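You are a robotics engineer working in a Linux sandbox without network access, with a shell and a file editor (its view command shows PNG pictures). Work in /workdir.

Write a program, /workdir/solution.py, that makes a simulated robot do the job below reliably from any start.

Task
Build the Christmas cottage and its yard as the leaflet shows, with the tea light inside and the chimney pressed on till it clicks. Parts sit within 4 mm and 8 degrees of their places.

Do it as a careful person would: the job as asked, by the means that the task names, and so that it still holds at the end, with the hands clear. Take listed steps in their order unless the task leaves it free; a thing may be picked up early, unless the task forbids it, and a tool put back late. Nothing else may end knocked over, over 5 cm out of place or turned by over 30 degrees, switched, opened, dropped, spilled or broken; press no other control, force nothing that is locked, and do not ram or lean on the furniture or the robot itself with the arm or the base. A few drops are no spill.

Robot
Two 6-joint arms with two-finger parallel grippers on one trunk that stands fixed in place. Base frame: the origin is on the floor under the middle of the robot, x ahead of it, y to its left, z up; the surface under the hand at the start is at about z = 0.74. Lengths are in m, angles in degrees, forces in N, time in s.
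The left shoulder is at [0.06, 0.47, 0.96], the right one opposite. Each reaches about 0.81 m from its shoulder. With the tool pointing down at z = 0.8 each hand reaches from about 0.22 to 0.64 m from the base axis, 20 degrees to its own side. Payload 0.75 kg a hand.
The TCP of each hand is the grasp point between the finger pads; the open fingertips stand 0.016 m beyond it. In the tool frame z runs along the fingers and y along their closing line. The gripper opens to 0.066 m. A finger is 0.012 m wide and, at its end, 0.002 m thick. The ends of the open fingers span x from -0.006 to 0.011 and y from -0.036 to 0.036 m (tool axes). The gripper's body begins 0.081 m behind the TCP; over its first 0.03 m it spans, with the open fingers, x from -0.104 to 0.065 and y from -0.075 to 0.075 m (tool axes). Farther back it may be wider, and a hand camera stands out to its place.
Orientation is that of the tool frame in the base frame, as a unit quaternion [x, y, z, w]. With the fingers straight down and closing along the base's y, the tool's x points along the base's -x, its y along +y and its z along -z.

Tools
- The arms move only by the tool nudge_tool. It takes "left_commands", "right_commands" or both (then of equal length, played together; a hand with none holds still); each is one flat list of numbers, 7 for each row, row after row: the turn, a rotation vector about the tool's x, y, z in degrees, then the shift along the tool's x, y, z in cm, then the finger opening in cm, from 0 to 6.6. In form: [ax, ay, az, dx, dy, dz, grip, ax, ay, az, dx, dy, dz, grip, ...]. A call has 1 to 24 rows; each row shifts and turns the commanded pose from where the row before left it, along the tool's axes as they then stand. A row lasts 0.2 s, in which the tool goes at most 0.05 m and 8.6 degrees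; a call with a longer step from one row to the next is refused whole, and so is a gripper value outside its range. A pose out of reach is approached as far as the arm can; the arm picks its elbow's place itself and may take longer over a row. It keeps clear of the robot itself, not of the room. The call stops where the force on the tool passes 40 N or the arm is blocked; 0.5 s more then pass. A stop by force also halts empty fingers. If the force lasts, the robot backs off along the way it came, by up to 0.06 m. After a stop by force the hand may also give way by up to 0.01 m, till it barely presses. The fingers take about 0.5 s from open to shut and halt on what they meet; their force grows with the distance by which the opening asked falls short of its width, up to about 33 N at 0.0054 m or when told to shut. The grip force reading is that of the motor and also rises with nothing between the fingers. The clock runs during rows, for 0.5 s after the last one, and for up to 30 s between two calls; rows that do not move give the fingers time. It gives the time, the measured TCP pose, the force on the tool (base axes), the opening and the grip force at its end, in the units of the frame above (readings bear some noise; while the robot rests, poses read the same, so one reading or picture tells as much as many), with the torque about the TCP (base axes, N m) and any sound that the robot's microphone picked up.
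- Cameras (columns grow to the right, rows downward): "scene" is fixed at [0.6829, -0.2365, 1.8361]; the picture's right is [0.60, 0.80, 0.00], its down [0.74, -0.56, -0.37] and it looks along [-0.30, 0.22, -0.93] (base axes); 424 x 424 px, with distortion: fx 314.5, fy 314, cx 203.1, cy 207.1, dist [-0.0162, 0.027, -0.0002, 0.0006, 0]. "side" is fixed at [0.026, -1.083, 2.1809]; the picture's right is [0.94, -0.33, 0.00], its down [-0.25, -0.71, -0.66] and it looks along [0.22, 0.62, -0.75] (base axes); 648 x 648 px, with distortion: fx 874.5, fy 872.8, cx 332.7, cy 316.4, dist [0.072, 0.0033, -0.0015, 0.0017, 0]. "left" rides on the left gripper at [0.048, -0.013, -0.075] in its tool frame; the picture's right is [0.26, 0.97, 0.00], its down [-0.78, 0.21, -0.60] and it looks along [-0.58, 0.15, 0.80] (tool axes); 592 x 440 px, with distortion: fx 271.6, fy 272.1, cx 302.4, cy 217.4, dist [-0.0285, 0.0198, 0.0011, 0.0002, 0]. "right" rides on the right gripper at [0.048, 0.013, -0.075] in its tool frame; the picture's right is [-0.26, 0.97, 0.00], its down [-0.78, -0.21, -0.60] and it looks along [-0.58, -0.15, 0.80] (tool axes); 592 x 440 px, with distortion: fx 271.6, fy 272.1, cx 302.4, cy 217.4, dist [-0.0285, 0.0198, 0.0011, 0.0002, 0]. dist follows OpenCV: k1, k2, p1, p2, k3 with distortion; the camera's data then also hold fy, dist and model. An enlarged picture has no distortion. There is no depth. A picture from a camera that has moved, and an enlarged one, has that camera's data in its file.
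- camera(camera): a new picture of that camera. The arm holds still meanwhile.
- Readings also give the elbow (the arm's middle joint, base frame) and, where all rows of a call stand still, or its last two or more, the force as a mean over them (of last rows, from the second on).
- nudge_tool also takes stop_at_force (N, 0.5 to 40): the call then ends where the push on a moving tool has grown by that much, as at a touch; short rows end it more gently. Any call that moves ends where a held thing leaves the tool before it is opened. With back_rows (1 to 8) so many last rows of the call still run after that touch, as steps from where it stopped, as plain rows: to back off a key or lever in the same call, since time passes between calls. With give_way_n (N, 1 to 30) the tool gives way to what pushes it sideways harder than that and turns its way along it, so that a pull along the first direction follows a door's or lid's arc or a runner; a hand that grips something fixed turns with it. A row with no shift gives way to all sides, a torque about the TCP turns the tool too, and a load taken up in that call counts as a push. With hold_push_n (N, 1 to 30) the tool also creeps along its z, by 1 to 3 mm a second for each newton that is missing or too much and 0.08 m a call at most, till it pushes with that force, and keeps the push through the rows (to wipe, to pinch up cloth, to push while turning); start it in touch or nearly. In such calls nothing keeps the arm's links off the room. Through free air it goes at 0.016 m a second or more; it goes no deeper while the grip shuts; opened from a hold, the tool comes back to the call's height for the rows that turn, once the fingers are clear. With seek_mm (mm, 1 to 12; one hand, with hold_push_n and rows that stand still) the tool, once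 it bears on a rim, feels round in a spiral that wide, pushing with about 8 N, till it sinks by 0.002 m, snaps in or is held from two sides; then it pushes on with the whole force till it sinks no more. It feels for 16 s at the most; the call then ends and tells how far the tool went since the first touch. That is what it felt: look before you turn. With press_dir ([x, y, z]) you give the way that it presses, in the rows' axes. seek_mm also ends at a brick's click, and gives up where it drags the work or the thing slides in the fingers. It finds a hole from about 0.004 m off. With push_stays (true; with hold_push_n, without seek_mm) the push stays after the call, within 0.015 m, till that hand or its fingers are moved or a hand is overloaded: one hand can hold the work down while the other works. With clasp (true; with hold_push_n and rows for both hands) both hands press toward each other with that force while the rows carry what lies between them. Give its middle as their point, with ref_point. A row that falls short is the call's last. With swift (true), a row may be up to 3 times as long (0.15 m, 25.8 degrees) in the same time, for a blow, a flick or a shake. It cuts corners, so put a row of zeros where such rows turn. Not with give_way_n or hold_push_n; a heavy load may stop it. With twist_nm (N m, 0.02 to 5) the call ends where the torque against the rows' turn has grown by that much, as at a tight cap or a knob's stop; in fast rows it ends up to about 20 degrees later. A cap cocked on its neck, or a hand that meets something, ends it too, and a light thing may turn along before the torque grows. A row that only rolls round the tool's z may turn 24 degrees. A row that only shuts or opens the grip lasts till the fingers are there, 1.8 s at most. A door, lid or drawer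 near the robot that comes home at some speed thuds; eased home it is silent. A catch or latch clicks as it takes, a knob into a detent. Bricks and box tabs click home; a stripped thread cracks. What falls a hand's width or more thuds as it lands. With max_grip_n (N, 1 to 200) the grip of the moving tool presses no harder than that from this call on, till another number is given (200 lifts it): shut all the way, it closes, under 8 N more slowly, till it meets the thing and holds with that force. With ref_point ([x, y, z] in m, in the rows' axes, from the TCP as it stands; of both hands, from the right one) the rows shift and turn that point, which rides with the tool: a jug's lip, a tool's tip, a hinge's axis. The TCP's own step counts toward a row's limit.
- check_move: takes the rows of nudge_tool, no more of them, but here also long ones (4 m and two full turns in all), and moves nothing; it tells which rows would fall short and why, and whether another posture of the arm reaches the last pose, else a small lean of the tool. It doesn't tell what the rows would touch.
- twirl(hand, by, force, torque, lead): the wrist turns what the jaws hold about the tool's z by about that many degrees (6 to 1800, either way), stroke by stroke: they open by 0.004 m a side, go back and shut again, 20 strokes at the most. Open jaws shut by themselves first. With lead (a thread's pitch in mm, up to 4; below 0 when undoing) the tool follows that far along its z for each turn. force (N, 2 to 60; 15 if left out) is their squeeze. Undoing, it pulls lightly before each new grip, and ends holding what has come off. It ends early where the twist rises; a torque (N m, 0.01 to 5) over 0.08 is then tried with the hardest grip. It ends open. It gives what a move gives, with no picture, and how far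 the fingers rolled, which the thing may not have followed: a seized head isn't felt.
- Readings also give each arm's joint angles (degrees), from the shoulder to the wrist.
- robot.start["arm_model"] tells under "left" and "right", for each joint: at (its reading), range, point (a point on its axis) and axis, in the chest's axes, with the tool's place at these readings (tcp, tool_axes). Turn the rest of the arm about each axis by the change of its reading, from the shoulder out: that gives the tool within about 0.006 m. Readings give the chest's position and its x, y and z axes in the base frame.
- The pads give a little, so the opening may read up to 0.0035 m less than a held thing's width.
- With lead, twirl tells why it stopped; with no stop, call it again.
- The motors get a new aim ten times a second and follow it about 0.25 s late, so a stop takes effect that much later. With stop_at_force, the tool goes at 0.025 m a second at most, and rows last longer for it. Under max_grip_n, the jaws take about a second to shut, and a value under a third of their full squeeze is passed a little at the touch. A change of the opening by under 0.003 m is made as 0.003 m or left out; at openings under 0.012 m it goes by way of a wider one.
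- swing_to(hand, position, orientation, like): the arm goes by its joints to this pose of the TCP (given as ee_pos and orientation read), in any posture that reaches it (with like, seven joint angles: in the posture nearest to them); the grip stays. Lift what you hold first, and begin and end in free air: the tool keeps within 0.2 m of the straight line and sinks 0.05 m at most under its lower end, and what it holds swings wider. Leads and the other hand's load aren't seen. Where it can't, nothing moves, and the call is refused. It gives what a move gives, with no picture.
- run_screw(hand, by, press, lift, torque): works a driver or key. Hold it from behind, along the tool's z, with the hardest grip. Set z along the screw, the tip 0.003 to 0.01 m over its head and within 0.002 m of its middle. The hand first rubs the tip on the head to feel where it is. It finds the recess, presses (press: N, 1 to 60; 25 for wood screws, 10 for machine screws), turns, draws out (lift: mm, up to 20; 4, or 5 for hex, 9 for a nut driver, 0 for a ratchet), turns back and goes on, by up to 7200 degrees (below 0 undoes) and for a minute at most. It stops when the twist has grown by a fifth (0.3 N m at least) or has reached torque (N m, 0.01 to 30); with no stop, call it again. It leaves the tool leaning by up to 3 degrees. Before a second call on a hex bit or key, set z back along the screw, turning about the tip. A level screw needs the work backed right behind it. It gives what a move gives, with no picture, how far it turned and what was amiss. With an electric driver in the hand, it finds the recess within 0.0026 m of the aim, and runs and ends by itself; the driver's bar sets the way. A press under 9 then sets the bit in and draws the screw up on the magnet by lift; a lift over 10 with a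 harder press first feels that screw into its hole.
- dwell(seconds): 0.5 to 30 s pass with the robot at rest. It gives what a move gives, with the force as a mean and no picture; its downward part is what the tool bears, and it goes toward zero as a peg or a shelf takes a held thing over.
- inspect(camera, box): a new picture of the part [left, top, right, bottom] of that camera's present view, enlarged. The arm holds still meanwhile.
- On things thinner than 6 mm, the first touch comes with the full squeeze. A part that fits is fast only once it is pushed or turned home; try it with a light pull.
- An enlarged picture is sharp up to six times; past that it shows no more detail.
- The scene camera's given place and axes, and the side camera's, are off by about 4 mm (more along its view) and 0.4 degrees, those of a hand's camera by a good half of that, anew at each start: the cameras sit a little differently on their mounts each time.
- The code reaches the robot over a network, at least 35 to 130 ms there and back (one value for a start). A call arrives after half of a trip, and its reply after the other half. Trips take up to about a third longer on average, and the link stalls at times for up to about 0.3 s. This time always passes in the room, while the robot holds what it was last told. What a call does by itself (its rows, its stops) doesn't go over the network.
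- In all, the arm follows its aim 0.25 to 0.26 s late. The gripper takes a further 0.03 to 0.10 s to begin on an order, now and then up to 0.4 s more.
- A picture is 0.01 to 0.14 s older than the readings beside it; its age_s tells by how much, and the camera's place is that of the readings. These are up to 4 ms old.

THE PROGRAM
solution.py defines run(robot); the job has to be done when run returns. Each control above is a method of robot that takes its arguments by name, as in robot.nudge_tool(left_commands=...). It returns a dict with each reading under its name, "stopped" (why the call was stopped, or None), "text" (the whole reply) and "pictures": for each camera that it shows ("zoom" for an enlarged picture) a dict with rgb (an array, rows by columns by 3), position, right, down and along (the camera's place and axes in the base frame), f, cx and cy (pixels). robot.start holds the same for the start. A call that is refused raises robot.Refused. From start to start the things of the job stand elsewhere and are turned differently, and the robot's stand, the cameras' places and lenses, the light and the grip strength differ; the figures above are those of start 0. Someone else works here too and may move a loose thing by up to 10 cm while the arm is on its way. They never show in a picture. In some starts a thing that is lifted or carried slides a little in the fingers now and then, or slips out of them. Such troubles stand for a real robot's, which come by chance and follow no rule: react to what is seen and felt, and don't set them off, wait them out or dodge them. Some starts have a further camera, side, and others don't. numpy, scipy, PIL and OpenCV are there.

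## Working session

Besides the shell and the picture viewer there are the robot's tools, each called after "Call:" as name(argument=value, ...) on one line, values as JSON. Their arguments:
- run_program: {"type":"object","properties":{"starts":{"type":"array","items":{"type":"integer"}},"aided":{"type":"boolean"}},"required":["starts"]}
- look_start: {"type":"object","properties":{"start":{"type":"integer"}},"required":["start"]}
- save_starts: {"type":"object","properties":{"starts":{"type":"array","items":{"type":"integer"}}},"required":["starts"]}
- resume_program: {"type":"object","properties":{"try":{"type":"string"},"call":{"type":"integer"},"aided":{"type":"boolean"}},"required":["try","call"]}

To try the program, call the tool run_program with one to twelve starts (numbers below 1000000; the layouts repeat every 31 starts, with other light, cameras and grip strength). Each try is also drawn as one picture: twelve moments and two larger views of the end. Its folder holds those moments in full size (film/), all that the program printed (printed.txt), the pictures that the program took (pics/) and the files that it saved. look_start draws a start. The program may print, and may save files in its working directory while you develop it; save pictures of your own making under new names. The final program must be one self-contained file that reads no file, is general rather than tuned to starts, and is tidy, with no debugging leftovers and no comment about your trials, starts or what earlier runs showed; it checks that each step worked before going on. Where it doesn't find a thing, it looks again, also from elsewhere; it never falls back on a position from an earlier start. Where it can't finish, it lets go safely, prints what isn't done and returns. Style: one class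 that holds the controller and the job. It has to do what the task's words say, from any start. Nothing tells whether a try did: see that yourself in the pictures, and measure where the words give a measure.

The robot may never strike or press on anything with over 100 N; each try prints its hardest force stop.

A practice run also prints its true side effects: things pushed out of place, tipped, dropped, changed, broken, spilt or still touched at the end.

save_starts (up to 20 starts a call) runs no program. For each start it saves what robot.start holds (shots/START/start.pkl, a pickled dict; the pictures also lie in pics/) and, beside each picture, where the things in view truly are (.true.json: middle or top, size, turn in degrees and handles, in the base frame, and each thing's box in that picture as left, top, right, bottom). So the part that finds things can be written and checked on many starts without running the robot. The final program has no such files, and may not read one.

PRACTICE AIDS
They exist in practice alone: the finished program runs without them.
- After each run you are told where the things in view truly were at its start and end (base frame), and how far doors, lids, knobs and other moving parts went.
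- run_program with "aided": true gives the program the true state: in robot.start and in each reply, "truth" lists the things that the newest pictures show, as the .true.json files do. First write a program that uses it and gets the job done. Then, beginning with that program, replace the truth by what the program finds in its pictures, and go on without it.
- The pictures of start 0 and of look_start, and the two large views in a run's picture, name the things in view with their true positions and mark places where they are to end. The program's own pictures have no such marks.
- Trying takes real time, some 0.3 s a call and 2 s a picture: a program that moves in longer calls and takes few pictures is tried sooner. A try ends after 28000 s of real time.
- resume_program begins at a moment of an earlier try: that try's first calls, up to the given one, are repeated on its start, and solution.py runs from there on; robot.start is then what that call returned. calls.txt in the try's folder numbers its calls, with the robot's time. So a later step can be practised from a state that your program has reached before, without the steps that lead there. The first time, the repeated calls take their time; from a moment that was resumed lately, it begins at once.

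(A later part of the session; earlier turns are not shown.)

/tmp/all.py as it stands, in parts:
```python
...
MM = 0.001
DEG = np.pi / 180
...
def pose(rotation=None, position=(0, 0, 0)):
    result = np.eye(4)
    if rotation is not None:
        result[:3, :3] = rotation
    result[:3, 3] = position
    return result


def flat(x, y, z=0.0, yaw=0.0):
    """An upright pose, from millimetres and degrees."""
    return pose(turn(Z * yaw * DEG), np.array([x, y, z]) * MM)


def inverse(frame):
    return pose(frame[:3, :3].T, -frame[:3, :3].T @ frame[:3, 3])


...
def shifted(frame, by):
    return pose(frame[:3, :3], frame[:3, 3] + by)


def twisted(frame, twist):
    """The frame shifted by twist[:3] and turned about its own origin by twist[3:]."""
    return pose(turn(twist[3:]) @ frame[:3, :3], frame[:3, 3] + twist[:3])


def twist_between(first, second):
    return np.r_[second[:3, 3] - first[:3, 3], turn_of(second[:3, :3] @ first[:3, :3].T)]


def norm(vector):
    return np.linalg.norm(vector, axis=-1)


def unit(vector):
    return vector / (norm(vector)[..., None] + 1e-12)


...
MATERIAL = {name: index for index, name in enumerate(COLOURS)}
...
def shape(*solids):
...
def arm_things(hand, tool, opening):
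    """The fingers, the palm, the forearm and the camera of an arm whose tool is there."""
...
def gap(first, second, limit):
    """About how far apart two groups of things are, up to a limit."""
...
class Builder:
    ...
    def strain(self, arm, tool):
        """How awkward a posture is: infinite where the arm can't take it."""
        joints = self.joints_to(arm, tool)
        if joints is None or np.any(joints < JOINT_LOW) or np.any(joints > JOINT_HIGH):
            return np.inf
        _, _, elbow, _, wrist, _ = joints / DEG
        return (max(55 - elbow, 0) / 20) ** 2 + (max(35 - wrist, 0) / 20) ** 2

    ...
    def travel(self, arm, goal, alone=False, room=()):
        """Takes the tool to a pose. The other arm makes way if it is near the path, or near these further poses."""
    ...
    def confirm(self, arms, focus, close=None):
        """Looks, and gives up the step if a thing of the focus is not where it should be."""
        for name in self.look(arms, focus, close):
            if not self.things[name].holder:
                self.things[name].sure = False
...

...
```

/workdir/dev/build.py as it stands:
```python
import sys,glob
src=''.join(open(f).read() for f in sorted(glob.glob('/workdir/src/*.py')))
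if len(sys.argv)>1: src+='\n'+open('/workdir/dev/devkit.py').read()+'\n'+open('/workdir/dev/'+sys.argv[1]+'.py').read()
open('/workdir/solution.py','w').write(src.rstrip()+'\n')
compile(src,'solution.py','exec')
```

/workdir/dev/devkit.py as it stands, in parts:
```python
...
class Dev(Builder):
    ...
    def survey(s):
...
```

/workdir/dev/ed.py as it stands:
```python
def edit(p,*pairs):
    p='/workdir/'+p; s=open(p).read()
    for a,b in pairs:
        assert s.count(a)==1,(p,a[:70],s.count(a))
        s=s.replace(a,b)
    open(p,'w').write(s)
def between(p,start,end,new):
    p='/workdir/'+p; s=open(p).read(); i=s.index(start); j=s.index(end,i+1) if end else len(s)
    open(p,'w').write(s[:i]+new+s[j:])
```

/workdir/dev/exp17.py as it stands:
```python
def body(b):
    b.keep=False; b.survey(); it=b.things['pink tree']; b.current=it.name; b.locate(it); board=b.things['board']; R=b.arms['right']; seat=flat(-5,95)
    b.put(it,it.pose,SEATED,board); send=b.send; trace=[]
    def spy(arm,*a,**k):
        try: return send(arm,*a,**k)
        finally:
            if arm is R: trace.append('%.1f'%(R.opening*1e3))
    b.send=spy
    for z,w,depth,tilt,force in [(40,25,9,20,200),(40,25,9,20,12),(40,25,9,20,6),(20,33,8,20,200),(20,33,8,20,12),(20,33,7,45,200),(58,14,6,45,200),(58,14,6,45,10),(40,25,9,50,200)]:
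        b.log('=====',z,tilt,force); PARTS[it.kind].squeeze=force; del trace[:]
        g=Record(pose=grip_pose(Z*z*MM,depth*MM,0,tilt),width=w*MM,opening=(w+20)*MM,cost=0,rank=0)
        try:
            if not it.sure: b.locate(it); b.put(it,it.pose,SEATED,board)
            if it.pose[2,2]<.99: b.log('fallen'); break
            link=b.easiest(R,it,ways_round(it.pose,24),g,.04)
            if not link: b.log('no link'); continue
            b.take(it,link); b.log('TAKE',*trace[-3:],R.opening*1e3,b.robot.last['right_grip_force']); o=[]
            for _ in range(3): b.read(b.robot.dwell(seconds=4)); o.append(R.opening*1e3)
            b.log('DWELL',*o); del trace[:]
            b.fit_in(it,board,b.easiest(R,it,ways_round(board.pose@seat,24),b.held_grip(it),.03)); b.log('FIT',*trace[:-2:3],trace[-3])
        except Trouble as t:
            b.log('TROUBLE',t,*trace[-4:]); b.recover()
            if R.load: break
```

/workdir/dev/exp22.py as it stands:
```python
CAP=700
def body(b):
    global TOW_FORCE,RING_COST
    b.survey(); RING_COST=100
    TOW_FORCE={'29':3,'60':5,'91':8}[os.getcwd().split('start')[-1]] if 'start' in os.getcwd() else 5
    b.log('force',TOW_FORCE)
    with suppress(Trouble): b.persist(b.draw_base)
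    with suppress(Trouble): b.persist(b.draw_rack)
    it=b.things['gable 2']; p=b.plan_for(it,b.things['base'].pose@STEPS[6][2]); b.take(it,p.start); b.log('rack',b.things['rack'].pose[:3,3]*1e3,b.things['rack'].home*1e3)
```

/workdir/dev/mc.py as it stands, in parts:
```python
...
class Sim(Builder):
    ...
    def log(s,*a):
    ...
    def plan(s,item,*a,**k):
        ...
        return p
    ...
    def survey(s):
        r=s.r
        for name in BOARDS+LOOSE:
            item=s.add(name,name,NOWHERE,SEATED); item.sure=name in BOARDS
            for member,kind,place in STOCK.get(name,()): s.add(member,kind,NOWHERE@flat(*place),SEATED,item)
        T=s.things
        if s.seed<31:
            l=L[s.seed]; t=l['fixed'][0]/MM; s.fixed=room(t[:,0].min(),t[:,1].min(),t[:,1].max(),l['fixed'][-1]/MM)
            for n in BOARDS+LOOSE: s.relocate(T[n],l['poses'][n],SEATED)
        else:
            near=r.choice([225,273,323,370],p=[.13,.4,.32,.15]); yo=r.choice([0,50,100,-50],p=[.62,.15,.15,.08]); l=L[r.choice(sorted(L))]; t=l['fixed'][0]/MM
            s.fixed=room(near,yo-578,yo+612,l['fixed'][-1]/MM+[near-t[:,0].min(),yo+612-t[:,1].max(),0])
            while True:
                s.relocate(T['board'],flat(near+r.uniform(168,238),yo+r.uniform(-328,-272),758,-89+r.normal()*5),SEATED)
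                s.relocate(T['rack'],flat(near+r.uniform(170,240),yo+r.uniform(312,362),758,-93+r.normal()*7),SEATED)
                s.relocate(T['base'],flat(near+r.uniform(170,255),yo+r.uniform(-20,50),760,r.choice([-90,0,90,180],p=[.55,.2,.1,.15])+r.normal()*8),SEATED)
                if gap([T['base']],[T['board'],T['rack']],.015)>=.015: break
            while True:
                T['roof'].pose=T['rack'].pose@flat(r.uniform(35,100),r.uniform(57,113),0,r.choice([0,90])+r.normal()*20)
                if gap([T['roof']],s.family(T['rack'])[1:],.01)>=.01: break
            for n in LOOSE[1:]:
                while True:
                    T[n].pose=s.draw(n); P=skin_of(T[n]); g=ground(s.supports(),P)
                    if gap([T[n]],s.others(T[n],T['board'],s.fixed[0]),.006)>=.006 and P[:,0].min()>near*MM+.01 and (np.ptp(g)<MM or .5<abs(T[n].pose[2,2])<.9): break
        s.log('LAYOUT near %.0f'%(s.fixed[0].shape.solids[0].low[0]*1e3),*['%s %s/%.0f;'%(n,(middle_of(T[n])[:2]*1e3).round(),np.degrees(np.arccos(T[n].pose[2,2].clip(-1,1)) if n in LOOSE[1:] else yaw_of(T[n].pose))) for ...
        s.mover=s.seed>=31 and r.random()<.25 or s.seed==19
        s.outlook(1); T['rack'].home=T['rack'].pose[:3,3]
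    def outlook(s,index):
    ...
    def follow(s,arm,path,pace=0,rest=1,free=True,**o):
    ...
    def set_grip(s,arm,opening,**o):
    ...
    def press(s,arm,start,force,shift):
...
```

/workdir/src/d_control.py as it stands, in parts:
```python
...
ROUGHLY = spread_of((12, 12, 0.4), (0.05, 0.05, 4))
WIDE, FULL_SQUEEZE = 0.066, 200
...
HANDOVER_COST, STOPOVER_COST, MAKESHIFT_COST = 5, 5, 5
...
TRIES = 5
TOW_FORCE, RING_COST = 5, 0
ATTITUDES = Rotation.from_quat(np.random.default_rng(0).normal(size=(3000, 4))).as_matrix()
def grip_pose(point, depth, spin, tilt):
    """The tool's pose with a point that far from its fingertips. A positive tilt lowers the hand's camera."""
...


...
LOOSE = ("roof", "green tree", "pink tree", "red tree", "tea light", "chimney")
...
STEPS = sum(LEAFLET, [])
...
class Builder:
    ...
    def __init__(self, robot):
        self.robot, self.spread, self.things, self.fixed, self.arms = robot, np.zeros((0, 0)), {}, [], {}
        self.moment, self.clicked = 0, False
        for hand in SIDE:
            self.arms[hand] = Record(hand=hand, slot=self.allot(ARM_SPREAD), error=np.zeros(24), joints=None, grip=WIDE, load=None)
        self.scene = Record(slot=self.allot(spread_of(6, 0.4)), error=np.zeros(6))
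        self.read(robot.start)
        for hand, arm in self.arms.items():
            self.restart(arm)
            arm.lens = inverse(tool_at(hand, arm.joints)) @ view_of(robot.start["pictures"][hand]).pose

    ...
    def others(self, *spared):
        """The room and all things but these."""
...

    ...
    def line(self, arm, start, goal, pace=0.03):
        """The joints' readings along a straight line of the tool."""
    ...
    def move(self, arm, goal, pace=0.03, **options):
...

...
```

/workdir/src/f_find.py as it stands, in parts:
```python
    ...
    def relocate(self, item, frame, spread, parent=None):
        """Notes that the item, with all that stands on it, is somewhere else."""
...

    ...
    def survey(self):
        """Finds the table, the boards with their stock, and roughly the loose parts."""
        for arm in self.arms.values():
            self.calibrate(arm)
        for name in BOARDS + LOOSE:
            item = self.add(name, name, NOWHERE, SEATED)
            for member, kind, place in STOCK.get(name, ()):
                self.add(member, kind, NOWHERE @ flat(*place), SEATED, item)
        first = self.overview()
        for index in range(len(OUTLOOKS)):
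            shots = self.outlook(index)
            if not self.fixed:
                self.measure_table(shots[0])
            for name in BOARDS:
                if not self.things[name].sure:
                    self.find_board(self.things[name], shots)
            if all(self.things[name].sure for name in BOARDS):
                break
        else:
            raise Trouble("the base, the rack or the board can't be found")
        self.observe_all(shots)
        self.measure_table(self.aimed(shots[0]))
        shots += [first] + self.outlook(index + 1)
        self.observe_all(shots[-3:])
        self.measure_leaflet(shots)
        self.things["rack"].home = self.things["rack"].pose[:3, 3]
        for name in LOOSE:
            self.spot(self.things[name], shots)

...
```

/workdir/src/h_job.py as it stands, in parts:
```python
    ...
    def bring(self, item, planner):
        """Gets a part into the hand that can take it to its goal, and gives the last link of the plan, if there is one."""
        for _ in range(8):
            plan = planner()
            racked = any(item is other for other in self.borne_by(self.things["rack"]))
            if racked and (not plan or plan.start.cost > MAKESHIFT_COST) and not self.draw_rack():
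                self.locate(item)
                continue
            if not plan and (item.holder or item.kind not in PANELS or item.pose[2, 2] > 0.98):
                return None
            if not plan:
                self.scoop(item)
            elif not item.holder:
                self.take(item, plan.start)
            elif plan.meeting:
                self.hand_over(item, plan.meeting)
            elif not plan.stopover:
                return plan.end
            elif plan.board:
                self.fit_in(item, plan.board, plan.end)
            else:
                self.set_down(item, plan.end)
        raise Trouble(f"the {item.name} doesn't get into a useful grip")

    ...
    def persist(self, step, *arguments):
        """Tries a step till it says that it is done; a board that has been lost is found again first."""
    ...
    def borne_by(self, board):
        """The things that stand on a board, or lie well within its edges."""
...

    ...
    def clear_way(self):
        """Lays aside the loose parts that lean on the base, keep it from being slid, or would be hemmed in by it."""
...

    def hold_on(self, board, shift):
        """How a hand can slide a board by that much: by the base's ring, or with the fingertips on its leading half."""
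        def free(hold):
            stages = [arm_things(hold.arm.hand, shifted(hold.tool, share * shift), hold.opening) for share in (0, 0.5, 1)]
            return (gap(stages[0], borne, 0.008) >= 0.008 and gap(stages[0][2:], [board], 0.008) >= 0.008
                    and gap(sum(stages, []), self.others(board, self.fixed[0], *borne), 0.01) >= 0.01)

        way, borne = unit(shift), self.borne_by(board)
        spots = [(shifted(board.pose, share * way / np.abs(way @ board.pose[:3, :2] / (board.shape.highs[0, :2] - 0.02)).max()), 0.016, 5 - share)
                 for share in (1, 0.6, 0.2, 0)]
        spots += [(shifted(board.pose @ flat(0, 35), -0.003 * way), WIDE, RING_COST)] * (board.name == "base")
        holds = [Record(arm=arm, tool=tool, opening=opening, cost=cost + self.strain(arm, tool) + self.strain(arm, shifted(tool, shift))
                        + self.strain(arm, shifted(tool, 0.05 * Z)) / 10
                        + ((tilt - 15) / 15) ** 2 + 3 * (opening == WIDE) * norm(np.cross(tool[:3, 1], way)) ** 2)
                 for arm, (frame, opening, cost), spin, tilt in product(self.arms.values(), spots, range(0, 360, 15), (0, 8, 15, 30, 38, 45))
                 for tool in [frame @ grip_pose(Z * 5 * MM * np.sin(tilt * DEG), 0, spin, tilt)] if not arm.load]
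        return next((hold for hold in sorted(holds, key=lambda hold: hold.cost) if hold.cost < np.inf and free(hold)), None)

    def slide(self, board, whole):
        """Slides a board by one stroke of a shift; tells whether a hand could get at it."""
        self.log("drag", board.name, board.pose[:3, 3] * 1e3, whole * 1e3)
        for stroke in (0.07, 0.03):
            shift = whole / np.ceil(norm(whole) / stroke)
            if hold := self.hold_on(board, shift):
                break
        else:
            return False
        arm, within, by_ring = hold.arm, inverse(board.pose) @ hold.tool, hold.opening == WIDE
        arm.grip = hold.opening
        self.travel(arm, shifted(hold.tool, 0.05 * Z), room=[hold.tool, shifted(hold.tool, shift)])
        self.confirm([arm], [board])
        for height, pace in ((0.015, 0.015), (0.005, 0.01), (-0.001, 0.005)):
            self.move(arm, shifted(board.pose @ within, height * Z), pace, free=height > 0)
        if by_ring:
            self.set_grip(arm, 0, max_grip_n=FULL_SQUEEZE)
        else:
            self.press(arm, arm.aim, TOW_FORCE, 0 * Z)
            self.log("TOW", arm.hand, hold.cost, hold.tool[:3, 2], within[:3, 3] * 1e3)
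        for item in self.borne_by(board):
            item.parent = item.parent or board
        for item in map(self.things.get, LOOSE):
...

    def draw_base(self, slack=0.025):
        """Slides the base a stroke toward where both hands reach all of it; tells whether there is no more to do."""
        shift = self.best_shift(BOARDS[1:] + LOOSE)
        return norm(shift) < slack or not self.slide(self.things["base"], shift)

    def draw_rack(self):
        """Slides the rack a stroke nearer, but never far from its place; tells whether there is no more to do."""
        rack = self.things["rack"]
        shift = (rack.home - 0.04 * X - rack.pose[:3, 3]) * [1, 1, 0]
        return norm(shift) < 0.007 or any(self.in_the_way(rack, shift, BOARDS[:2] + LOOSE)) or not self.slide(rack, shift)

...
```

```bash
cd /workdir && python - <<'E'
import sys; sys.path.insert(0,'dev')
from ed import *
between('src/h_job.py','    def hold_on(','    def draw_base(','''    def hold_on(self, board, shift):
        """How a hand can slide a board by that much: by the base's ring, or with a corner of the shut fingertips in a hole."""
        def free(hold):
            stages = [arm_things(hold.arm.hand, shifted(hold.tool, share * shift), hold.opening) for share in (0, 0.5, 1)]
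            return (gap(stages[0], borne, 0.008) >= 0.008 and gap(stages[0][2:], [board], 0.008) >= 0.008
                    and gap(sum(stages, []), self.others(board, self.fixed[0], *borne), 0.01) >= 0.01)

        way, borne, holds = unit(shift), self.borne_by(board), []
        holes = [board.pose[:3, :3] @ body.middle for body in board.shape.solids if body.material == MATERIAL["hole"]]
        for arm, spin, tilt in product([arm for arm in self.arms.values() if not arm.load], range(0, 360, 15), (0, 15, 28, 38)):
            if board.name == "base":
                tool = shifted(board.pose @ flat(0, 35), -0.003 * way) @ grip_pose(Z * 5 * MM * np.sin(tilt * DEG), 0, spin, tilt)
                holds.append(Record(arm=arm, tool=tool, opening=WIDE, hole=0 * Z,
                                    cost=RING_COST + ((tilt - 15) / 25) ** 2 + 3 * norm(np.cross(tool[:3, 1], way)) ** 2))
            tool = board.pose @ grip_pose(0 * Z, 0, spin, tilt) @ flat(-6, 0)
            holds += [Record(arm=arm, tool=shifted(tool, hole - MM * way), opening=0.035, hole=hole,
                             cost=5 + ((tilt - 28) / 12) ** 2 + 8 * norm(unit(hole) - way) ** 2)
                      for hole in holes if tilt and hole @ way > 0]
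        for hold in holds:
            hold.cost += sum(self.strain(hold.arm, shifted(hold.tool, step)) for step in (0 * Z, shift, 0.05 * Z))
        return next((hold for hold in sorted(holds, key=lambda hold: hold.cost) if hold.cost < np.inf and free(hold)), None)

    def slide(self, board, whole):
        """Slides a board by one stroke of a shift; tells whether a hand could get at it."""
        self.log("drag", board.name, board.pose[:3, 3] * 1e3, whole * 1e3)
        for stroke in (0.07, 0.03):
            shift = whole / np.ceil(norm(whole) / stroke)
            if hold := self.hold_on(board, shift):
                break
        else:
            return False
        arm, within, by_ring = hold.arm, inverse(board.pose) @ hold.tool, not hold.hole.any()
        arm.grip = hold.opening
        self.travel(arm, shifted(hold.tool, 0.05 * Z), room=[hold.tool, shifted(hold.tool, shift)])
        self.confirm([arm], [board])
        arm.grip = WIDE if by_ring else 0
        for height, pace in ((0.015, 0.015), (0.005, 0.01), (-0.001, 0.005)):
            self.move(arm, shifted(board.pose @ within, height * Z), pace, free=height > 0)
        if by_ring:
            self.set_grip(arm, 0, max_grip_n=FULL_SQUEEZE)
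        else:
            self.press(arm, arm.aim, TOW_FORCE, 0 * Z)
            self.log("TOW", arm.hand, hold.cost, hold.tool[:3, 2], hold.hole * 1e3, twist_between(board.pose @ within, arm.tool) * U)
        for item in self.borne_by(board):
            item.parent = item.parent or board
        for item in map(self.things.get, LOOSE):
            item.sure &= item.done or gap([board], [item], 0.012) >= 0.012
        start, gone = arm.tool, 0 * Z
        goal = shifted(start, -(0.003 if by_ring else TOW_FORCE / 460) * Z)
        for _ in range(2):                                    # a second pull makes up for the arm's giving way
            if norm(shift - gone) > 0.004 and (arm.opening > 0.04 or not by_ring):
                path, goal = self.line(arm, goal, shifted(goal, shift - gone), 0.01), shifted(goal, shift - gone)
                self.follow(arm, path, 0.012, free=False)
                gone = (arm.tool - start)[:3, 3] * [1, 1, 0]
                self.log("stroke", shift * 1e3, twist_between(start, arm.tool) * U)
        veer = np.cross(hold.hole, gone) / (hold.hole @ hold.hole + 0.3 * board.shape.radius ** 2)
        self.relocate(board, twisted(board.pose, np.r_[gone - np.cross(veer, hold.hole), veer] * [1, 1, 0, 0, 0, 1]), ROUGHLY)
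        self.set_grip(arm, WIDE if by_ring else 0)
        self.move(arm, shifted(arm.tool, 0.015 * Z), pace=0.01, free=False)
        arm.grip = hold.opening
        self.move(arm, shifted(arm.tool, 0.05 * Z), rest=2)
        self.confirm([arm], [board])
        return True

''')
edit('src/h_job.py',("shift = (rack.home - 0.04 * X - rack.pose[:3, 3]) * [1, 1, 0]","shift = (rack.home @ flat(-12, -39) - rack.pose)[:3, 3] * [1, 1, 0]"),
("return norm(shift) < 0.007 or","return norm(shift) < 0.01 or"))
edit('src/f_find.py',('.home = self.things["rack"].pose[:3, 3]','.home = self.things["rack"].pose'))
edit('dev/mc.py',("T['rack'].home=T['rack'].pose[:3,3]","T['rack'].home=T['rack'].pose"))
edit('dev/exp22.py',("b.things['rack'].home*1e3","b.things['rack'].home[:3,3]*1e3"),("    with suppress(Trouble): b.persist(b.draw_rack)","    b.persist(b.build,'post 3',*STEPS[0][1:])\n    with suppress(Trouble): b.persist(b.draw_rack)"))
E
python dev/build.py exp22; cd dev;  export OMP_NUM_THREADS=1 OPENBLAS_NUM_THREADS=1; python mc.py [29]; grep "drag\|TOW\|makeshift" /tmp/mc/29.txt;  python t71.py "109:red tree"
```

```text
29 ok 72s n=561 T:left*2; F:gable 2; h:chim; h:gree; h:pink; h:red *2
[12] drag base [592.34  17.4  760.09] [-125.72   22.6     0.  ]
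[18] TOW left 5.01 [ 0.06 -0.47 -0.88] [-89.1   18.88   0.04] [ 0. -0. -1. -0. -0.  0.]
[23] drag base [529.69  29.7  760.09] [-61.87  10.3    0.  ]
[192] drag rack [611.77 360.73 758.04] [-39.1   11.67   0.  ]
[198] TOW left 5.00 [ 0.23  0.41 -0.88] [-110.28   33.07    0.06] [ 0.  0. -1.  0.  0.  0.]
[203] PLAN gable 2 0.1s makeshift left 10/r0 lean -5 6.68
109:red tree [782.09 -83.21 753.18] [ 0.96  0.11 -0.24] radial 0.819 (0, [])
```

Call:
run_program(starts=[29,60,91], aided=true)

```text
start 29: the program ran to its end; ended at 313 s after 186 calls; force stops 0; side effects: cottage gable1 is still touched; picture: runs/036_start29/film.png
truly, at the start (base frame, m): snowy yard base middle [0.593, 0.016, 0.752], turned -83.0 degrees; grooved corner post middle [0.502, 0.459, 0.785], turned -89.0 degrees; grooved corner post middle [0.503, 0.393, 0.785], turned -89.0 degrees; grooved corner post middle [0.504, 0.327, 0.785], turned -89.0 degrees; grooved corner post middle [0.504, 0.261, 0.785], turned -89.0 degrees; door wall middle [0.563, 0.425, 0.793], turned -89.0 degrees; window wall middle [0.564, 0.295, 0.793], turned -89.0 degrees; gable wall middle [0.622, 0.445, 0.812], turned -89.0 degrees; gable wall middle [0.697, 0.446, 0.812], turned -89.0 degrees; battery tea light middle [0.627, -0.334, 0.776], turned -81.0 degrees; cottage roof middle [0.677, 0.298, 0.794], turned 108.0 degrees; picket fence middle [0.462, -0.371, 0.77], turned -94.0 degrees; picket fence middle [0.517, -0.375, 0.77], turned -94.0 degrees; green brush tree middle [0.728, -0.286, 0.798], turned -42.0 degrees; pink brush tree middle [0.795, -0.369, 0.753], turned -70.0 degrees; red brush tree middle [0.795, -0.449, 0.754], turned 95.0 degrees
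truly, at the end (base frame, m): snowy yard base middle [0.572, 0.023, 0.752], turned -84.0 degrees; grooved corner post middle [0.473, 0.469, 0.785], turned -88.0 degrees; grooved corner post middle [0.564, 0.075, 0.787], turned -83.0 degrees; grooved corner post middle [0.477, 0.337, 0.785], turned -88.0 degrees; grooved corner post middle [0.479, 0.271, 0.785], turned -88.0 degrees; door wall middle [0.534, 0.435, 0.793], turned -88.0 degrees; window wall middle [0.538, 0.305, 0.793], turned -89.0 degrees; gable wall middle [0.594, 0.457, 0.812], turned -88.0 degrees; gable wall middle [0.67, 0.459, 0.865], turned -87.0 degrees; battery tea light middle [0.627, -0.334, 0.776], turned -81.0 degrees; cottage roof middle [0.65, 0.31, 0.794], turned 109.0 degrees; picket fence middle [0.462, -0.371, 0.77], turned -94.0 degrees; picket fence middle [0.517, -0.375, 0.77], turned -94.0 degrees; green brush tree middle [0.728, -0.286, 0.798], turned -42.0 degrees; pink brush tree middle [0.795, -0.369, 0.753], turned -70.0 degrees; red brush tree middle [0.795, -0.449, 0.754], turned 95.0 degrees

start 60: the program ran to its end; ended at 260 s after 151 calls; force stops 0; side effects: cottage gable1 is still touched; picture: runs/036_start60/film.png
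truly, at the start (base frame, m): snowy yard base middle [0.593, 0.016, 0.752], turned -83.0 degrees; grooved corner post middle [0.502, 0.459, 0.785], turned -89.0 degrees; grooved corner post middle [0.503, 0.393, 0.785], turned -89.0 degrees; grooved corner post middle [0.504, 0.327, 0.785], turned -89.0 degrees; grooved corner post middle [0.504, 0.261, 0.785], turned -89.0 degrees; door wall middle [0.563, 0.425, 0.793], turned -89.0 degrees; window wall middle [0.564, 0.295, 0.793], turned -89.0 degrees; gable wall middle [0.622, 0.445, 0.812], turned -89.0 degrees; gable wall middle [0.697, 0.446, 0.812], turned -89.0 degrees; battery tea light middle [0.627, -0.334, 0.776], turned -81.0 degrees; cottage roof middle [0.677, 0.298, 0.794], turned 108.0 degrees; picket fence middle [0.462, -0.371, 0.77], turned -94.0 degrees; picket fence middle [0.517, -0.375, 0.77], turned -94.0 degrees; green brush tree middle [0.728, -0.286, 0.798], turned -42.0 degrees; pink brush tree middle [0.795, -0.369, 0.753], turned -70.0 degrees; red brush tree middle [0.795, -0.449, 0.754], turned 95.0 degrees
truly, at the end (base frame, m): snowy yard base middle [0.552, 0.026, 0.752], turned -83.0 degrees; grooved corner post middle [0.479, 0.465, 0.785], turned -87.0 degrees; grooved corner post middle [0.543, 0.078, 0.787], turned -83.0 degrees; grooved corner post middle [0.485, 0.333, 0.785], turned -87.0 degrees; grooved corner post middle [0.488, 0.267, 0.785], turned -87.0 degrees; door wall middle [0.541, 0.432, 0.793], turned -87.0 degrees; window wall middle [0.547, 0.303, 0.793], turned -87.0 degrees; gable wall middle [0.6, 0.455, 0.812], turned -87.0 degrees; gable wall middle [0.674, 0.459, 0.856], turned -86.0 degrees; battery tea light middle [0.627, -0.334, 0.776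], turned -81.0 degrees; cottage roof middle [0.66, 0.31, 0.794], turned 110.0 degrees; picket fence middle [0.462, -0.371, 0.77], turned -94.0 degrees; picket fence middle [0.517, -0.375, 0.77], turned -94.0 degrees; green brush tree middle [0.728, -0.286, 0.798], turned -42.0 degrees; pink brush tree middle [0.795, -0.369, 0.753], turned -70.0 degrees; red brush tree middle [0.795, -0.449, 0.754], turned 95.0 degrees

start 91: the program ran to its end; ended at 287 s after 168 calls; force stops 0; side effects: cottage gable1 is still touched; picture: runs/036_start91/film.png
truly, at the start (base frame, m): snowy yard base middle [0.593, 0.016, 0.752], turned -83.0 degrees; grooved corner post middle [0.502, 0.459, 0.785], turned -89.0 degrees; grooved corner post middle [0.503, 0.393, 0.785], turned -89.0 degrees; grooved corner post middle [0.504, 0.327, 0.785], turned -89.0 degrees; grooved corner post middle [0.504, 0.261, 0.785], turned -89.0 degrees; door wall middle [0.563, 0.425, 0.793], turned -89.0 degrees; window wall middle [0.564, 0.295, 0.793], turned -89.0 degrees; gable wall middle [0.622, 0.445, 0.812], turned -89.0 degrees; gable wall middle [0.697, 0.446, 0.812], turned -89.0 degrees; battery tea light middle [0.627, -0.334, 0.776], turned -81.0 degrees; cottage roof middle [0.677, 0.298, 0.794], turned 108.0 degrees; picket fence middle [0.462, -0.371, 0.77], turned -94.0 degrees; picket fence middle [0.517, -0.375, 0.77], turned -94.0 degrees; green brush tree middle [0.728, -0.286, 0.798], turned -42.0 degrees; pink brush tree middle [0.795, -0.369, 0.753], turned -70.0 degrees; red brush tree middle [0.795, -0.449, 0.754], turned 95.0 degrees
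truly, at the end (base frame, m): snowy yard base middle [0.473, 0.037, 0.752], turned -80.0 degrees; grooved corner post middle [0.472, 0.465, 0.785], turned -86.0 degrees; grooved corner post middle [0.462, 0.089, 0.787], turned -80.0 degrees; grooved corner post middle [0.481, 0.333, 0.785], turned -86.0 degrees; grooved corner post middle [0.485, 0.267, 0.785], turned -86.0 degrees; door wall middle [0.534, 0.434, 0.793], turned -86.0 degrees; window wall middle [0.542, 0.304, 0.793], turned -86.0 degrees; gable wall middle [0.593, 0.457, 0.812], turned -86.0 degrees; gable wall middle [0.667, 0.462, 0.857], turned -85.0 degrees; battery tea light middle [0.627, -0.334, 0.776], turned -81.0 degrees; cottage roof middle [0.655, 0.313, 0.794], turned 111.0 degrees; picket fence middle [0.462, -0.371, 0.77], turned -94.0 degrees; picket fence middle [0.517, -0.375, 0.77], turned -94.0 degrees; green brush tree middle [0.728, -0.286, 0.798], turned -42.0 degrees; pink brush tree middle [0.795, -0.369, 0.753], turned -70.0 degrees; red brush tree middle [0.795, -0.449, 0.754], turned 95.0 degrees
```

```bash
cd /workdir; for s in 29 60 91; do echo "--- $s"; sed -n '/force/,$p' runs/036_start$s/log.txt | grep 'drag\|TOW\|stroke\|FETCH' | sed 's/^\[[0-9]* [0-9]*s\] //; s/  */ /g; s/\([0-9]\.[0-9]\)[0-9]/\1/g; s/TOW left [0-9.]* \[[^]]*\]/TOW/; s/stroke \[[^]]*\]/ st/' | awk '/^drag/{printf "\n"} {printf "%s", substr($0,1,($1=="st")?24:(($1=="TOW")?42:((($1=="drag")?24:80))))}' | cut -c1-200; echo; done
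```

```text
--- 29

drag base [592.2 17.3 76TOW [-89.1 18.8 0.0] [-0.6 -0.4 -2.8 -0.3  st [-62.4 10.3 -6.4 -0.
drag base [587.9 18.7 76TOW [-89.0 19.1 0.0] [-1.0 0.1 -3.1 -0.2 0 st [-59.8 11.9 -5.3 -0.
drag base [583.0 20.5 76TOW [-88.9 19.6 0.0] [ 0.1 0.0 -2.7 -0.4 0 st [-56.4 8.6 -5.1 -0.6
drag base [579.4 21.6 76TOW [-88.9 19.7 0.0] [-1.3 0.1 -3.1 -0.2 0 st [-55.7 7.4 -4.8 -0.2
drag base [575.0 22.8 75TOW [-88.8 19.9 0.0] [-0.7 -0.3 -3. -0.3 0 st [-54.7 8.3 -6.7 -0.3
drag rack [610.4 362.0 7TOW [-110.4 32.4 0.0] [-0.9 1.4 -2.1 0.3 0 st [-30.9 8.4 -0.6 -0.3 st [-38. 9.9 -0.7 -0.5 FETCH gable 2 -5 [-0.6 0.7 -2.6 4.5 -0.6 -0.3] 2.7

--- 60

drag base [592.7 17.5 76TOW [-89.2 18.4 0.0] [ 0.0 -0.1 -2.3 -0.1  st [-61.7 10.2 -10.2 0.
drag base [582.0 20.5 76TOW [-89.1 18.6 0.0] [-1.1 0.3 -2.8 -0.3 0 st [-55.7 8.4 -9.6 -0.3
drag base [577.1 21.7 76TOW [-89.1 18.7 0.0] [-1.4 -0.1 -2.4 -0.5  st [-53.9 9.4 -10.1 -0.
drag base [563.9 25.0 75TOW [-89.2 18.1 0.0] [-0.3 0.0 -1.9 -0.3 0 st [-48.3 6.9 -9.9 -0.2
drag base [554.3 27.1 75TOW [-89.2 18.2 0.0] [ 0.1 -0.1 -1.9 -0.4  st [-42.1 4.6 -7.1 -0.2
drag rack [604.0 365.1 7TOW [-110.6 31.8 0.0] [ 0.9 -0.3 -1.1 -0.1 st [-24.6 4.5 -1.2 -0.4 st [-29.0 6.1 -1.3 -0.7FETCH gable 2 -5 [ 0.8 0.4 0.8 4.5 -0.3 -0.1] 3.0

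--- 91

drag base [591.2 18.4 76TOW [-89.2 18.3 0.0] [-2.0 0.7 -3.3 -0.7 1 st [-62.0 9.8 -15.9 -0.
drag base [580.5 21.1 76TOW [-89.2 18.4 0.0] [-1.5 -0.1 -2.7 -0.8  st [-55.5 8.7 -15.3 -0.
drag base [569.6 23.3 76TOW [-89.2 18.1 0.0] [-1.2 -0.1 -2.6 -0.8  st [-38.8 4.8 3.3 -1.7  st [-62.6 11.2 -16.5 -0
drag base [543.4 28.4 75TOW [-89.4 17.4 0.0] [-1.2 -0.1 -2.5 -0.7  st [-23.8 3.4 0.1 -1.3  st [-37.4 5.7 -0.5 -1.6
drag base [506.6 34.2 76TOW [-89.7 15.7 0.0] [-1.9 0.2 -2.7 -0.7 1 st [-24.5 2.7 0.8 -1.5  st [-37.4 4.4 -0.1 -1.7
drag rack [605.8 366.5 7TOW [-110.5 32.0 0.0] [-0.0 0.6 -1.1 0.0 0 st [-23.8 4.8 -1.5 -0.4 st [-35.4 6.3 -1.5 -0.6FETCH gable 2 -5 [ 0.3 0.6 -1.3 4.5 -0.7 -0.1] 3.0
```

```bash
cd /workdir
python - <<'E'
import sys; sys.path.insert(0,'dev')
from ed import *
edit('src/h_job.py',("cost=5 + ((tilt - 28) / 12) ** 2 + 8 * norm(unit(hole) - way) ** 2)","cost=5 + ((tilt - TOW_TILT) / 6) ** 2 + 8 * norm(unit(hole) - way) ** 2\n                             + 12 * norm(unit(tool[:3, 2] * [1, 1, 0]) + way) ** 2)"),("(0, 15, 28, 38)","(0, 15, 22, 30, 38)"))
edit('src/d_control.py',("TOW_FORCE, RING_COST = 5, 0","TOW_FORCE, RING_COST, TOW_TILT = 5, 0, 22"))
E
cat > dev/exp22.py <<'E'
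CAP=700
def body(b):
    global TOW_FORCE,RING_COST,TOW_TILT
    b.survey(); RING_COST=100
    TOW_FORCE,TOW_TILT={'29':(6,15),'60':(6,30),'91':(9,38)}[os.getcwd().split('start')[-1]]
    b.log('force',TOW_FORCE)
    with suppress(Trouble): b.persist(b.draw_base)
E
python dev/build.py exp22
cat > dev/tw <<'E'
for s in "${@:2}"; do echo -n "--- $s"; grep 'drag\|TOW\|stroke\|FETCH' /workdir/runs/$1_start$s/log.txt | sed 's/^\[[0-9]* [0-9]*s\] //; s/  */ /g; s/\([0-9]\.[0-9]\)[0-9]/\1/g; s/TOW \(.\)[a-z]* [0-9.]*/ TOW \1/; s/stroke \[[^]]*\]/ st/' | awk '/^drag/{printf "\n"} {printf "%s", substr($0,1,($1=="st")?20:(($1=="TOW")?58:((($1=="drag")?21:80))))}' | cut -c1-200; echo; done
E
chmod +x dev/tw
```

```text
(no output)
```

Call:
run_program(starts=[29,60,91], aided=true)

```text
start 29: the program ran to its end; ended at 204 s after 105 calls; force stops 0; side effects: none; picture: runs/037_start29/film.png
truly, at the start (base frame, m): snowy yard base middle [0.593, 0.016, 0.752], turned -83.0 degrees; grooved corner post middle [0.502, 0.459, 0.785], turned -89.0 degrees; grooved corner post middle [0.503, 0.393, 0.785], turned -89.0 degrees; grooved corner post middle [0.504, 0.327, 0.785], turned -89.0 degrees; grooved corner post middle [0.504, 0.261, 0.785], turned -89.0 degrees; door wall middle [0.563, 0.425, 0.793], turned -89.0 degrees; window wall middle [0.564, 0.295, 0.793], turned -89.0 degrees; gable wall middle [0.622, 0.445, 0.812], turned -89.0 degrees; gable wall middle [0.697, 0.446, 0.812], turned -89.0 degrees; battery tea light middle [0.627, -0.334, 0.776], turned -81.0 degrees; cottage roof middle [0.677, 0.298, 0.794], turned 108.0 degrees; picket fence middle [0.462, -0.371, 0.77], turned -94.0 degrees; picket fence middle [0.517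, -0.375, 0.77], turned -94.0 degrees; green brush tree middle [0.728, -0.286, 0.798], turned -42.0 degrees; pink brush tree middle [0.795, -0.369, 0.753], turned -70.0 degrees; red brush tree middle [0.795, -0.449, 0.754], turned 95.0 degrees
truly, at the end (base frame, m): snowy yard base middle [0.509, 0.033, 0.752], turned -81.0 degrees; grooved corner post middle [0.502, 0.459, 0.785], turned -89.0 degrees; grooved corner post middle [0.503, 0.393, 0.785], turned -89.0 degrees; grooved corner post middle [0.504, 0.327, 0.785], turned -89.0 degrees; grooved corner post middle [0.504, 0.261, 0.785], turned -89.0 degrees; door wall middle [0.563, 0.425, 0.793], turned -89.0 degrees; window wall middle [0.564, 0.295, 0.793], turned -89.0 degrees; gable wall middle [0.622, 0.445, 0.812], turned -89.0 degrees; gable wall middle [0.697, 0.446, 0.812], turned -89.0 degrees; battery tea light middle [0.627, -0.334, 0.776], turned -81.0 degrees; cottage roof middle [0.677, 0.298, 0.794], turned 108.0 degrees; picket fence middle [0.462, -0.371, 0.77], turned -94.0 degrees; picket fence middle [0.517, -0.375, 0.77], turned -94.0 degrees; green brush tree middle [0.728, -0.286, 0.798], turned -42.0 degrees; pink brush tree middle [0.795, -0.369, 0.753], turned -70.0 degrees; red brush tree middle [0.795, -0.449, 0.754], turned 95.0 degrees

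start 60: the program ran to its end; ended at 178 s after 94 calls; force stops 0; side effects: none; picture: runs/037_start60/film.png
truly, at the start (base frame, m): snowy yard base middle [0.593, 0.016, 0.752], turned -83.0 degrees; grooved corner post middle [0.502, 0.459, 0.785], turned -89.0 degrees; grooved corner post middle [0.503, 0.393, 0.785], turned -89.0 degrees; grooved corner post middle [0.504, 0.327, 0.785], turned -89.0 degrees; grooved corner post middle [0.504, 0.261, 0.785], turned -89.0 degrees; door wall middle [0.563, 0.425, 0.793], turned -89.0 degrees; window wall middle [0.564, 0.295, 0.793], turned -89.0 degrees; gable wall middle [0.622, 0.445, 0.812], turned -89.0 degrees; gable wall middle [0.697, 0.446, 0.812], turned -89.0 degrees; battery tea light middle [0.627, -0.334, 0.776], turned -81.0 degrees; cottage roof middle [0.677, 0.298, 0.794], turned 108.0 degrees; picket fence middle [0.462, -0.371, 0.77], turned -94.0 degrees; picket fence middle [0.517, -0.375, 0.77], turned -94.0 degrees; green brush tree middle [0.728, -0.286, 0.798], turned -42.0 degrees; pink brush tree middle [0.795, -0.369, 0.753], turned -70.0 degrees; red brush tree middle [0.795, -0.449, 0.754], turned 95.0 degrees
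truly, at the end (base frame, m): snowy yard base middle [0.541, 0.029, 0.752], turned -82.0 degrees; grooved corner post middle [0.502, 0.459, 0.785], turned -89.0 degrees; grooved corner post middle [0.503, 0.393, 0.785], turned -89.0 degrees; grooved corner post middle [0.504, 0.327, 0.785], turned -89.0 degrees; grooved corner post middle [0.504, 0.261, 0.785], turned -89.0 degrees; door wall middle [0.563, 0.425, 0.793], turned -89.0 degrees; window wall middle [0.564, 0.295, 0.793], turned -89.0 degrees; gable wall middle [0.622, 0.445, 0.812], turned -89.0 degrees; gable wall middle [0.697, 0.446, 0.812], turned -89.0 degrees; battery tea light middle [0.627, -0.334, 0.776], turned -81.0 degrees; cottage roof middle [0.677, 0.298, 0.794], turned 108.0 degrees; picket fence middle [0.462, -0.371, 0.77], turned -94.0 degrees; picket fence middle [0.517, -0.375, 0.77], turned -94.0 degrees; green brush tree middle [0.728, -0.286, 0.798], turned -42.0 degrees; pink brush tree middle [0.795, -0.369, 0.753], turned -70.0 degrees; red brush tree middle [0.795, -0.449, 0.754], turned 95.0 degrees

start 91: the program ran to its end; ended at 111 s after 55 calls; force stops 0; side effects: none; picture: runs/037_start91/film.png
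truly, at the start (base frame, m): snowy yard base middle [0.593, 0.016, 0.752], turned -83.0 degrees; grooved corner post middle [0.502, 0.459, 0.785], turned -89.0 degrees; grooved corner post middle [0.503, 0.393, 0.785], turned -89.0 degrees; grooved corner post middle [0.504, 0.327, 0.785], turned -89.0 degrees; grooved corner post middle [0.504, 0.261, 0.785], turned -89.0 degrees; door wall middle [0.563, 0.425, 0.793], turned -89.0 degrees; window wall middle [0.564, 0.295, 0.793], turned -89.0 degrees; gable wall middle [0.622, 0.445, 0.812], turned -89.0 degrees; gable wall middle [0.697, 0.446, 0.812], turned -89.0 degrees; battery tea light middle [0.627, -0.334, 0.776], turned -81.0 degrees; cottage roof middle [0.677, 0.298, 0.794], turned 108.0 degrees; picket fence middle [0.462, -0.371, 0.77], turned -94.0 degrees; picket fence middle [0.517, -0.375, 0.77], turned -94.0 degrees; green brush tree middle [0.728, -0.286, 0.798], turned -42.0 degrees; pink brush tree middle [0.795, -0.369, 0.753], turned -70.0 degrees; red brush tree middle [0.795, -0.449, 0.754], turned 95.0 degrees
truly, at the end (base frame, m): snowy yard base middle [0.465, 0.031, 0.752], turned -85.0 degrees; grooved corner post middle [0.502, 0.459, 0.785], turned -89.0 degrees; grooved corner post middle [0.503, 0.393, 0.785], turned -89.0 degrees; grooved corner post middle [0.504, 0.327, 0.785], turned -89.0 degrees; grooved corner post middle [0.504, 0.261, 0.785], turned -89.0 degrees; door wall middle [0.563, 0.425, 0.793], turned -89.0 degrees; window wall middle [0.564, 0.295, 0.793], turned -89.0 degrees; gable wall middle [0.622, 0.445, 0.812], turned -89.0 degrees; gable wall middle [0.697, 0.446, 0.812], turned -89.0 degrees; battery tea light middle [0.627, -0.334, 0.776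], turned -81.0 degrees; cottage roof middle [0.677, 0.298, 0.794], turned 108.0 degrees; picket fence middle [0.462, -0.371, 0.77], turned -94.0 degrees; picket fence middle [0.517, -0.375, 0.77], turned -94.0 degrees; green brush tree middle [0.728, -0.286, 0.798], turned -42.0 degrees; pink brush tree middle [0.795, -0.369, 0.753], turned -70.0 degrees; red brush tree middle [0.795, -0.449, 0.754], turned 95.0 degrees
```

```bash
cd /workdir; bash dev/tw 037 29 60 91; cat /tmp/mc_a.txt | tail -n +5
```

```text
--- 29
drag base [592.1 17.2 TOW l [ 0.2 -0.0 -0.9] [-89.1 18.8 0.0] [-0.1 -0.1 -2.1 - st [-62.8 10.3 -12.
drag base [579.1 21.3 TOW l [ 0.2 -0.0 -0.9] [-89.1 18.7 0.0] [-0.4 -1.1 -2.0 - st [-54.8 8.2 -13.3
drag base [571.1 23.2 TOW l [ 0.2 -0.0 -0.9] [-89.1 18.7 0.0] [-1.5 -0.0 -2.0 - st [-46.8 6.2 -0.6  st [-56.6 9.4 -12.2
drag base [545.5 29.2 TOW l [ 0.2 -0.0 -0.9] [-89.1 18.8 0.0] [-0.9 -0.2 -1.9 - st [-36.7 1.9 -2.7  st [-43.8 7.9 -13.7
drag base [538.4 30.7 TOW l [ 0.2 -0.0 -0.9] [-89.1 18.8 0.0] [-0.4 -0.8 -1.8 - st [-25.5 4.4 -0.5  st [-34.4 2.9 -0.6 

--- 60
drag base [592.6 17.5 TOW l [ 0.5 -0.0 -0.8] [-89.2 18.4 0.0] [-0.8 0.3 -2.8 -0 st [-61.2 10.4 -11.
drag base [583.2 20.2 TOW l [ 0.5 -0.0 -0.8] [-89.1 18.4 0.0] [-1.8 0.1 -3.4 -0 st [-57.5 10.3 -12.
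drag base [572.1 23.5 TOW l [ 0.5 -0.0 -0.8] [-89.1 18.5 0.0] [-0.1 0.2 -2.4 -0 st [-51.5 8.5 -11.6
drag base [559.2 26.9 TOW l [ 0.5 -0.0 -0.8] [-89.2 18.2 0.0] [-0.6 0.2 -2.5 -0 st [-42.8 3.2 -5.6  st [-47.5 9.2 -12.5
drag base [546.4 30.0 TOW l [ 0.5 -0.0 -0.8] [-89.2 18.2 0.0] [ 0.0 -0.8 -1.8 - st [-36.7 0.6 -1.0  st [-42.5 7.8 -11.3

--- 91
drag base [591.2 18.2 TOW l [ 0.6 -0.0 -0.7] [-89.2 18.3 0.0] [-1.1 0.4 -3.9 -1 st [-50.3 7.5 0.3 - st [-60.5 9.9 0.6 -
drag base [530.7 24.3 TOW l [ 0.6 -0.1 -0.7] [-88.2 22.5 0.0] [-1.1 1.1 -3.3 -0 st [-24.8 3.0 -0.2  st [-34.6 7.0 0.1 -
drag base [497.0 34.6 TOW l [ 0.6 -0.0 -0.7] [-88.9 19.6 0.0] [-1.0 -0.0 -3.3 - st [-19.2 0.2 -0.0  st [-33.8 2.9 0.0 -

110 FAIL pink tree 963s n=571 A:pink tree*10; h:red *7; T:there is no free way*5; A:red tree
111 ok 70s n=501 h:gree
```

```bash
cd /workdir && pkill -f mc.py
python - <<'E'
import sys; sys.path.insert(0,'dev')
from ed import *
edit('src/h_job.py',("((tilt - TOW_TILT) / 6) ** 2","((tilt - 38) / 10) ** 2"),("(0, 15, 22, 30, 38)","(0, 15, 28, 38)"),("cost=RING_COST + ((tilt","cost=((tilt"),
("self.line(arm, goal, shifted(goal, shift - gone), 0.01)","self.line(arm, goal, shifted(goal, shift - gone), 0.007)"),
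("gone = (arm.tool - start)[:3, 3] * [1, 1, 0]","gone = (arm.tool - start)[:3, 3] * [1, 1, 0] - 0.004 * unit(shift)"),
('''        shift = (rack.home @ flat(-12, -39) - rack.pose)[:3, 3] * [1, 1, 0]
        return norm(shift) < 0.01 or''','''        if self.rack_home is None:
            self.rack_home = rack.pose
        shift = (self.rack_home @ flat(-12, -39) - rack.pose)[:3, 3] * [1, 1, 0]
        return norm(shift) < 0.008 or'''),
("(not plan or plan.start.cost > MAKESHIFT_COST)","(not plan or abs(plan.start.grip.lean) > 5)"),
('''        for _ in range(2):
            self.clear_way()
            with suppress(Trouble):
                self.persist(self.draw_base)
''','''        for _ in range(3):
            self.clear_way()
            with suppress(Trouble):
                self.persist(self.draw_base)
'''))
edit('src/d_control.py',("TOW_FORCE, RING_COST, TOW_TILT = 5, 0, 22","TOW_FORCE = 9"),("self.moment, self.clicked = 0, False","self.moment, self.clicked, self.rack_home = 0, False, None"))
edit('src/f_find.py',('''        self.things["rack"].home = self.things["rack"].pose\n''',''))
edit('dev/mc.py',("T['rack'].home=T['rack'].pose","s.rack_home=None"))
E
cd dev; export OMP_NUM_THREADS=1 OPENBLAS_NUM_THREADS=1; head -1 /tmp/mc/110.txt; python t71.py "110:pink tree" | head -5;  sed -n '/===== red/,$p' /tmp/mc/110.txt | head -16 | cut -c1-150; grep -B4 -A3 "no free" /tmp/mc/100.txt | cut -c1-150
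```

```text
[0] LAYOUT near 225 base [467.  63.]/89; board [ 438. -253.]/-92; rack [444. 381.]/-103; roof [514. 288.]/-107; green tree [ 536. -167.]/0; pink tree [ 663. -145.]/106; red tree [ 530. -337.]/0; tea light [ 270. -377.]/42; chimney [ 417. -442.]/86;
110:pink tree [ 460.   -460.    751.71] [ 0.   -0.97 -0.24] radial 0.400 (21, ['0.0 r -105 r3', '0.0 r 105 r3', '0.0 r -105 r0', '0.0 r 105 r0'])
    r t-105 r3 down1 roll-0 strain 0.0+0.0 far 30 base near 7.0 base
    r t-105 r3 down15 roll-15 strain 0.4+0.1 far 30 base near 7.0 base
    r t-105 r3 down15 roll15 strain 0.0+0.0 far 30 base near 7.0 base
    r t-119 r3 down16 roll-0 strain 0.0+0.0 far 30 base near 7.0 base
[438] ===== red tree
[438] PLAN red tree 8.7s start right 59/r2 0.50 end left 45/r0 0.29 meet 45/r0 1.3 = 9.4
[446] PLAN red tree 5.2s start right 60/r2 0.00 end left 45/r0 0.29 meet 45/r0 1.3 = 8.9
[447] TROUBLE there is no free way
[447] PLAN red tree 5.7s start right 60/r2 0.00 end left 45/r0 0.29 meet 45/r0 1.3 = 8.9
[448] TROUBLE there is no free way
[448] PLAN red tree 5.8s start right 60/r2 0.00 end left 45/r0 0.29 meet 45/r0 1.3 = 8.9
[449] TROUBLE there is no free way
[449] PLAN red tree 5.7s start right 60/r2 0.00 end left 45/r0 0.29 meet 45/r0 1.3 = 8.9
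[450] TROUBLE there is no free way
[450] PLAN red tree 5.7s start right 60/r2 0.00 end left 45/r0 0.29 meet 45/r0 1.3 = 8.9
[451] TROUBLE there is no free way
[451] ===== pink tree
[451] ASIDE red tree
[451] PLAN red tree 4.1s start right 60/r2 0.00 end right 59/r0 0.81 meet 119/r3 0.0 = 13.8
[462] PLAN red tree 1.9s start left 119/r3 0.00 end right 90/r1 0.59 meet 90/r1 0.0 = 6.2
[357] PLAN pink tree 0.0s start left 29/r0 0.00 end left 29/r0 0.14  = 0.3
[371] ===== red tree
[371] PLAN red tree 1.6s start right 150/r3 2.33 end left 29/r2 0.40 meet 29/r2 0.0 = 11.0
[379] PLAN red tree 1.6s start right 150/r3 0.00 end left 29/r2 0.34 meet 29/r2 0.0 = 8.6
[380] TROUBLE there is no free way
[381] PLAN red tree 1.5s start right 150/r3 0.00 end left 29/r2 0.34 meet 29/r2 0.0 = 8.6
[393] PLAN red tree 0.0s start left 30/r2 0.00 end left 30/r2 0.34  = 3.6
[407] ===== snowman
```

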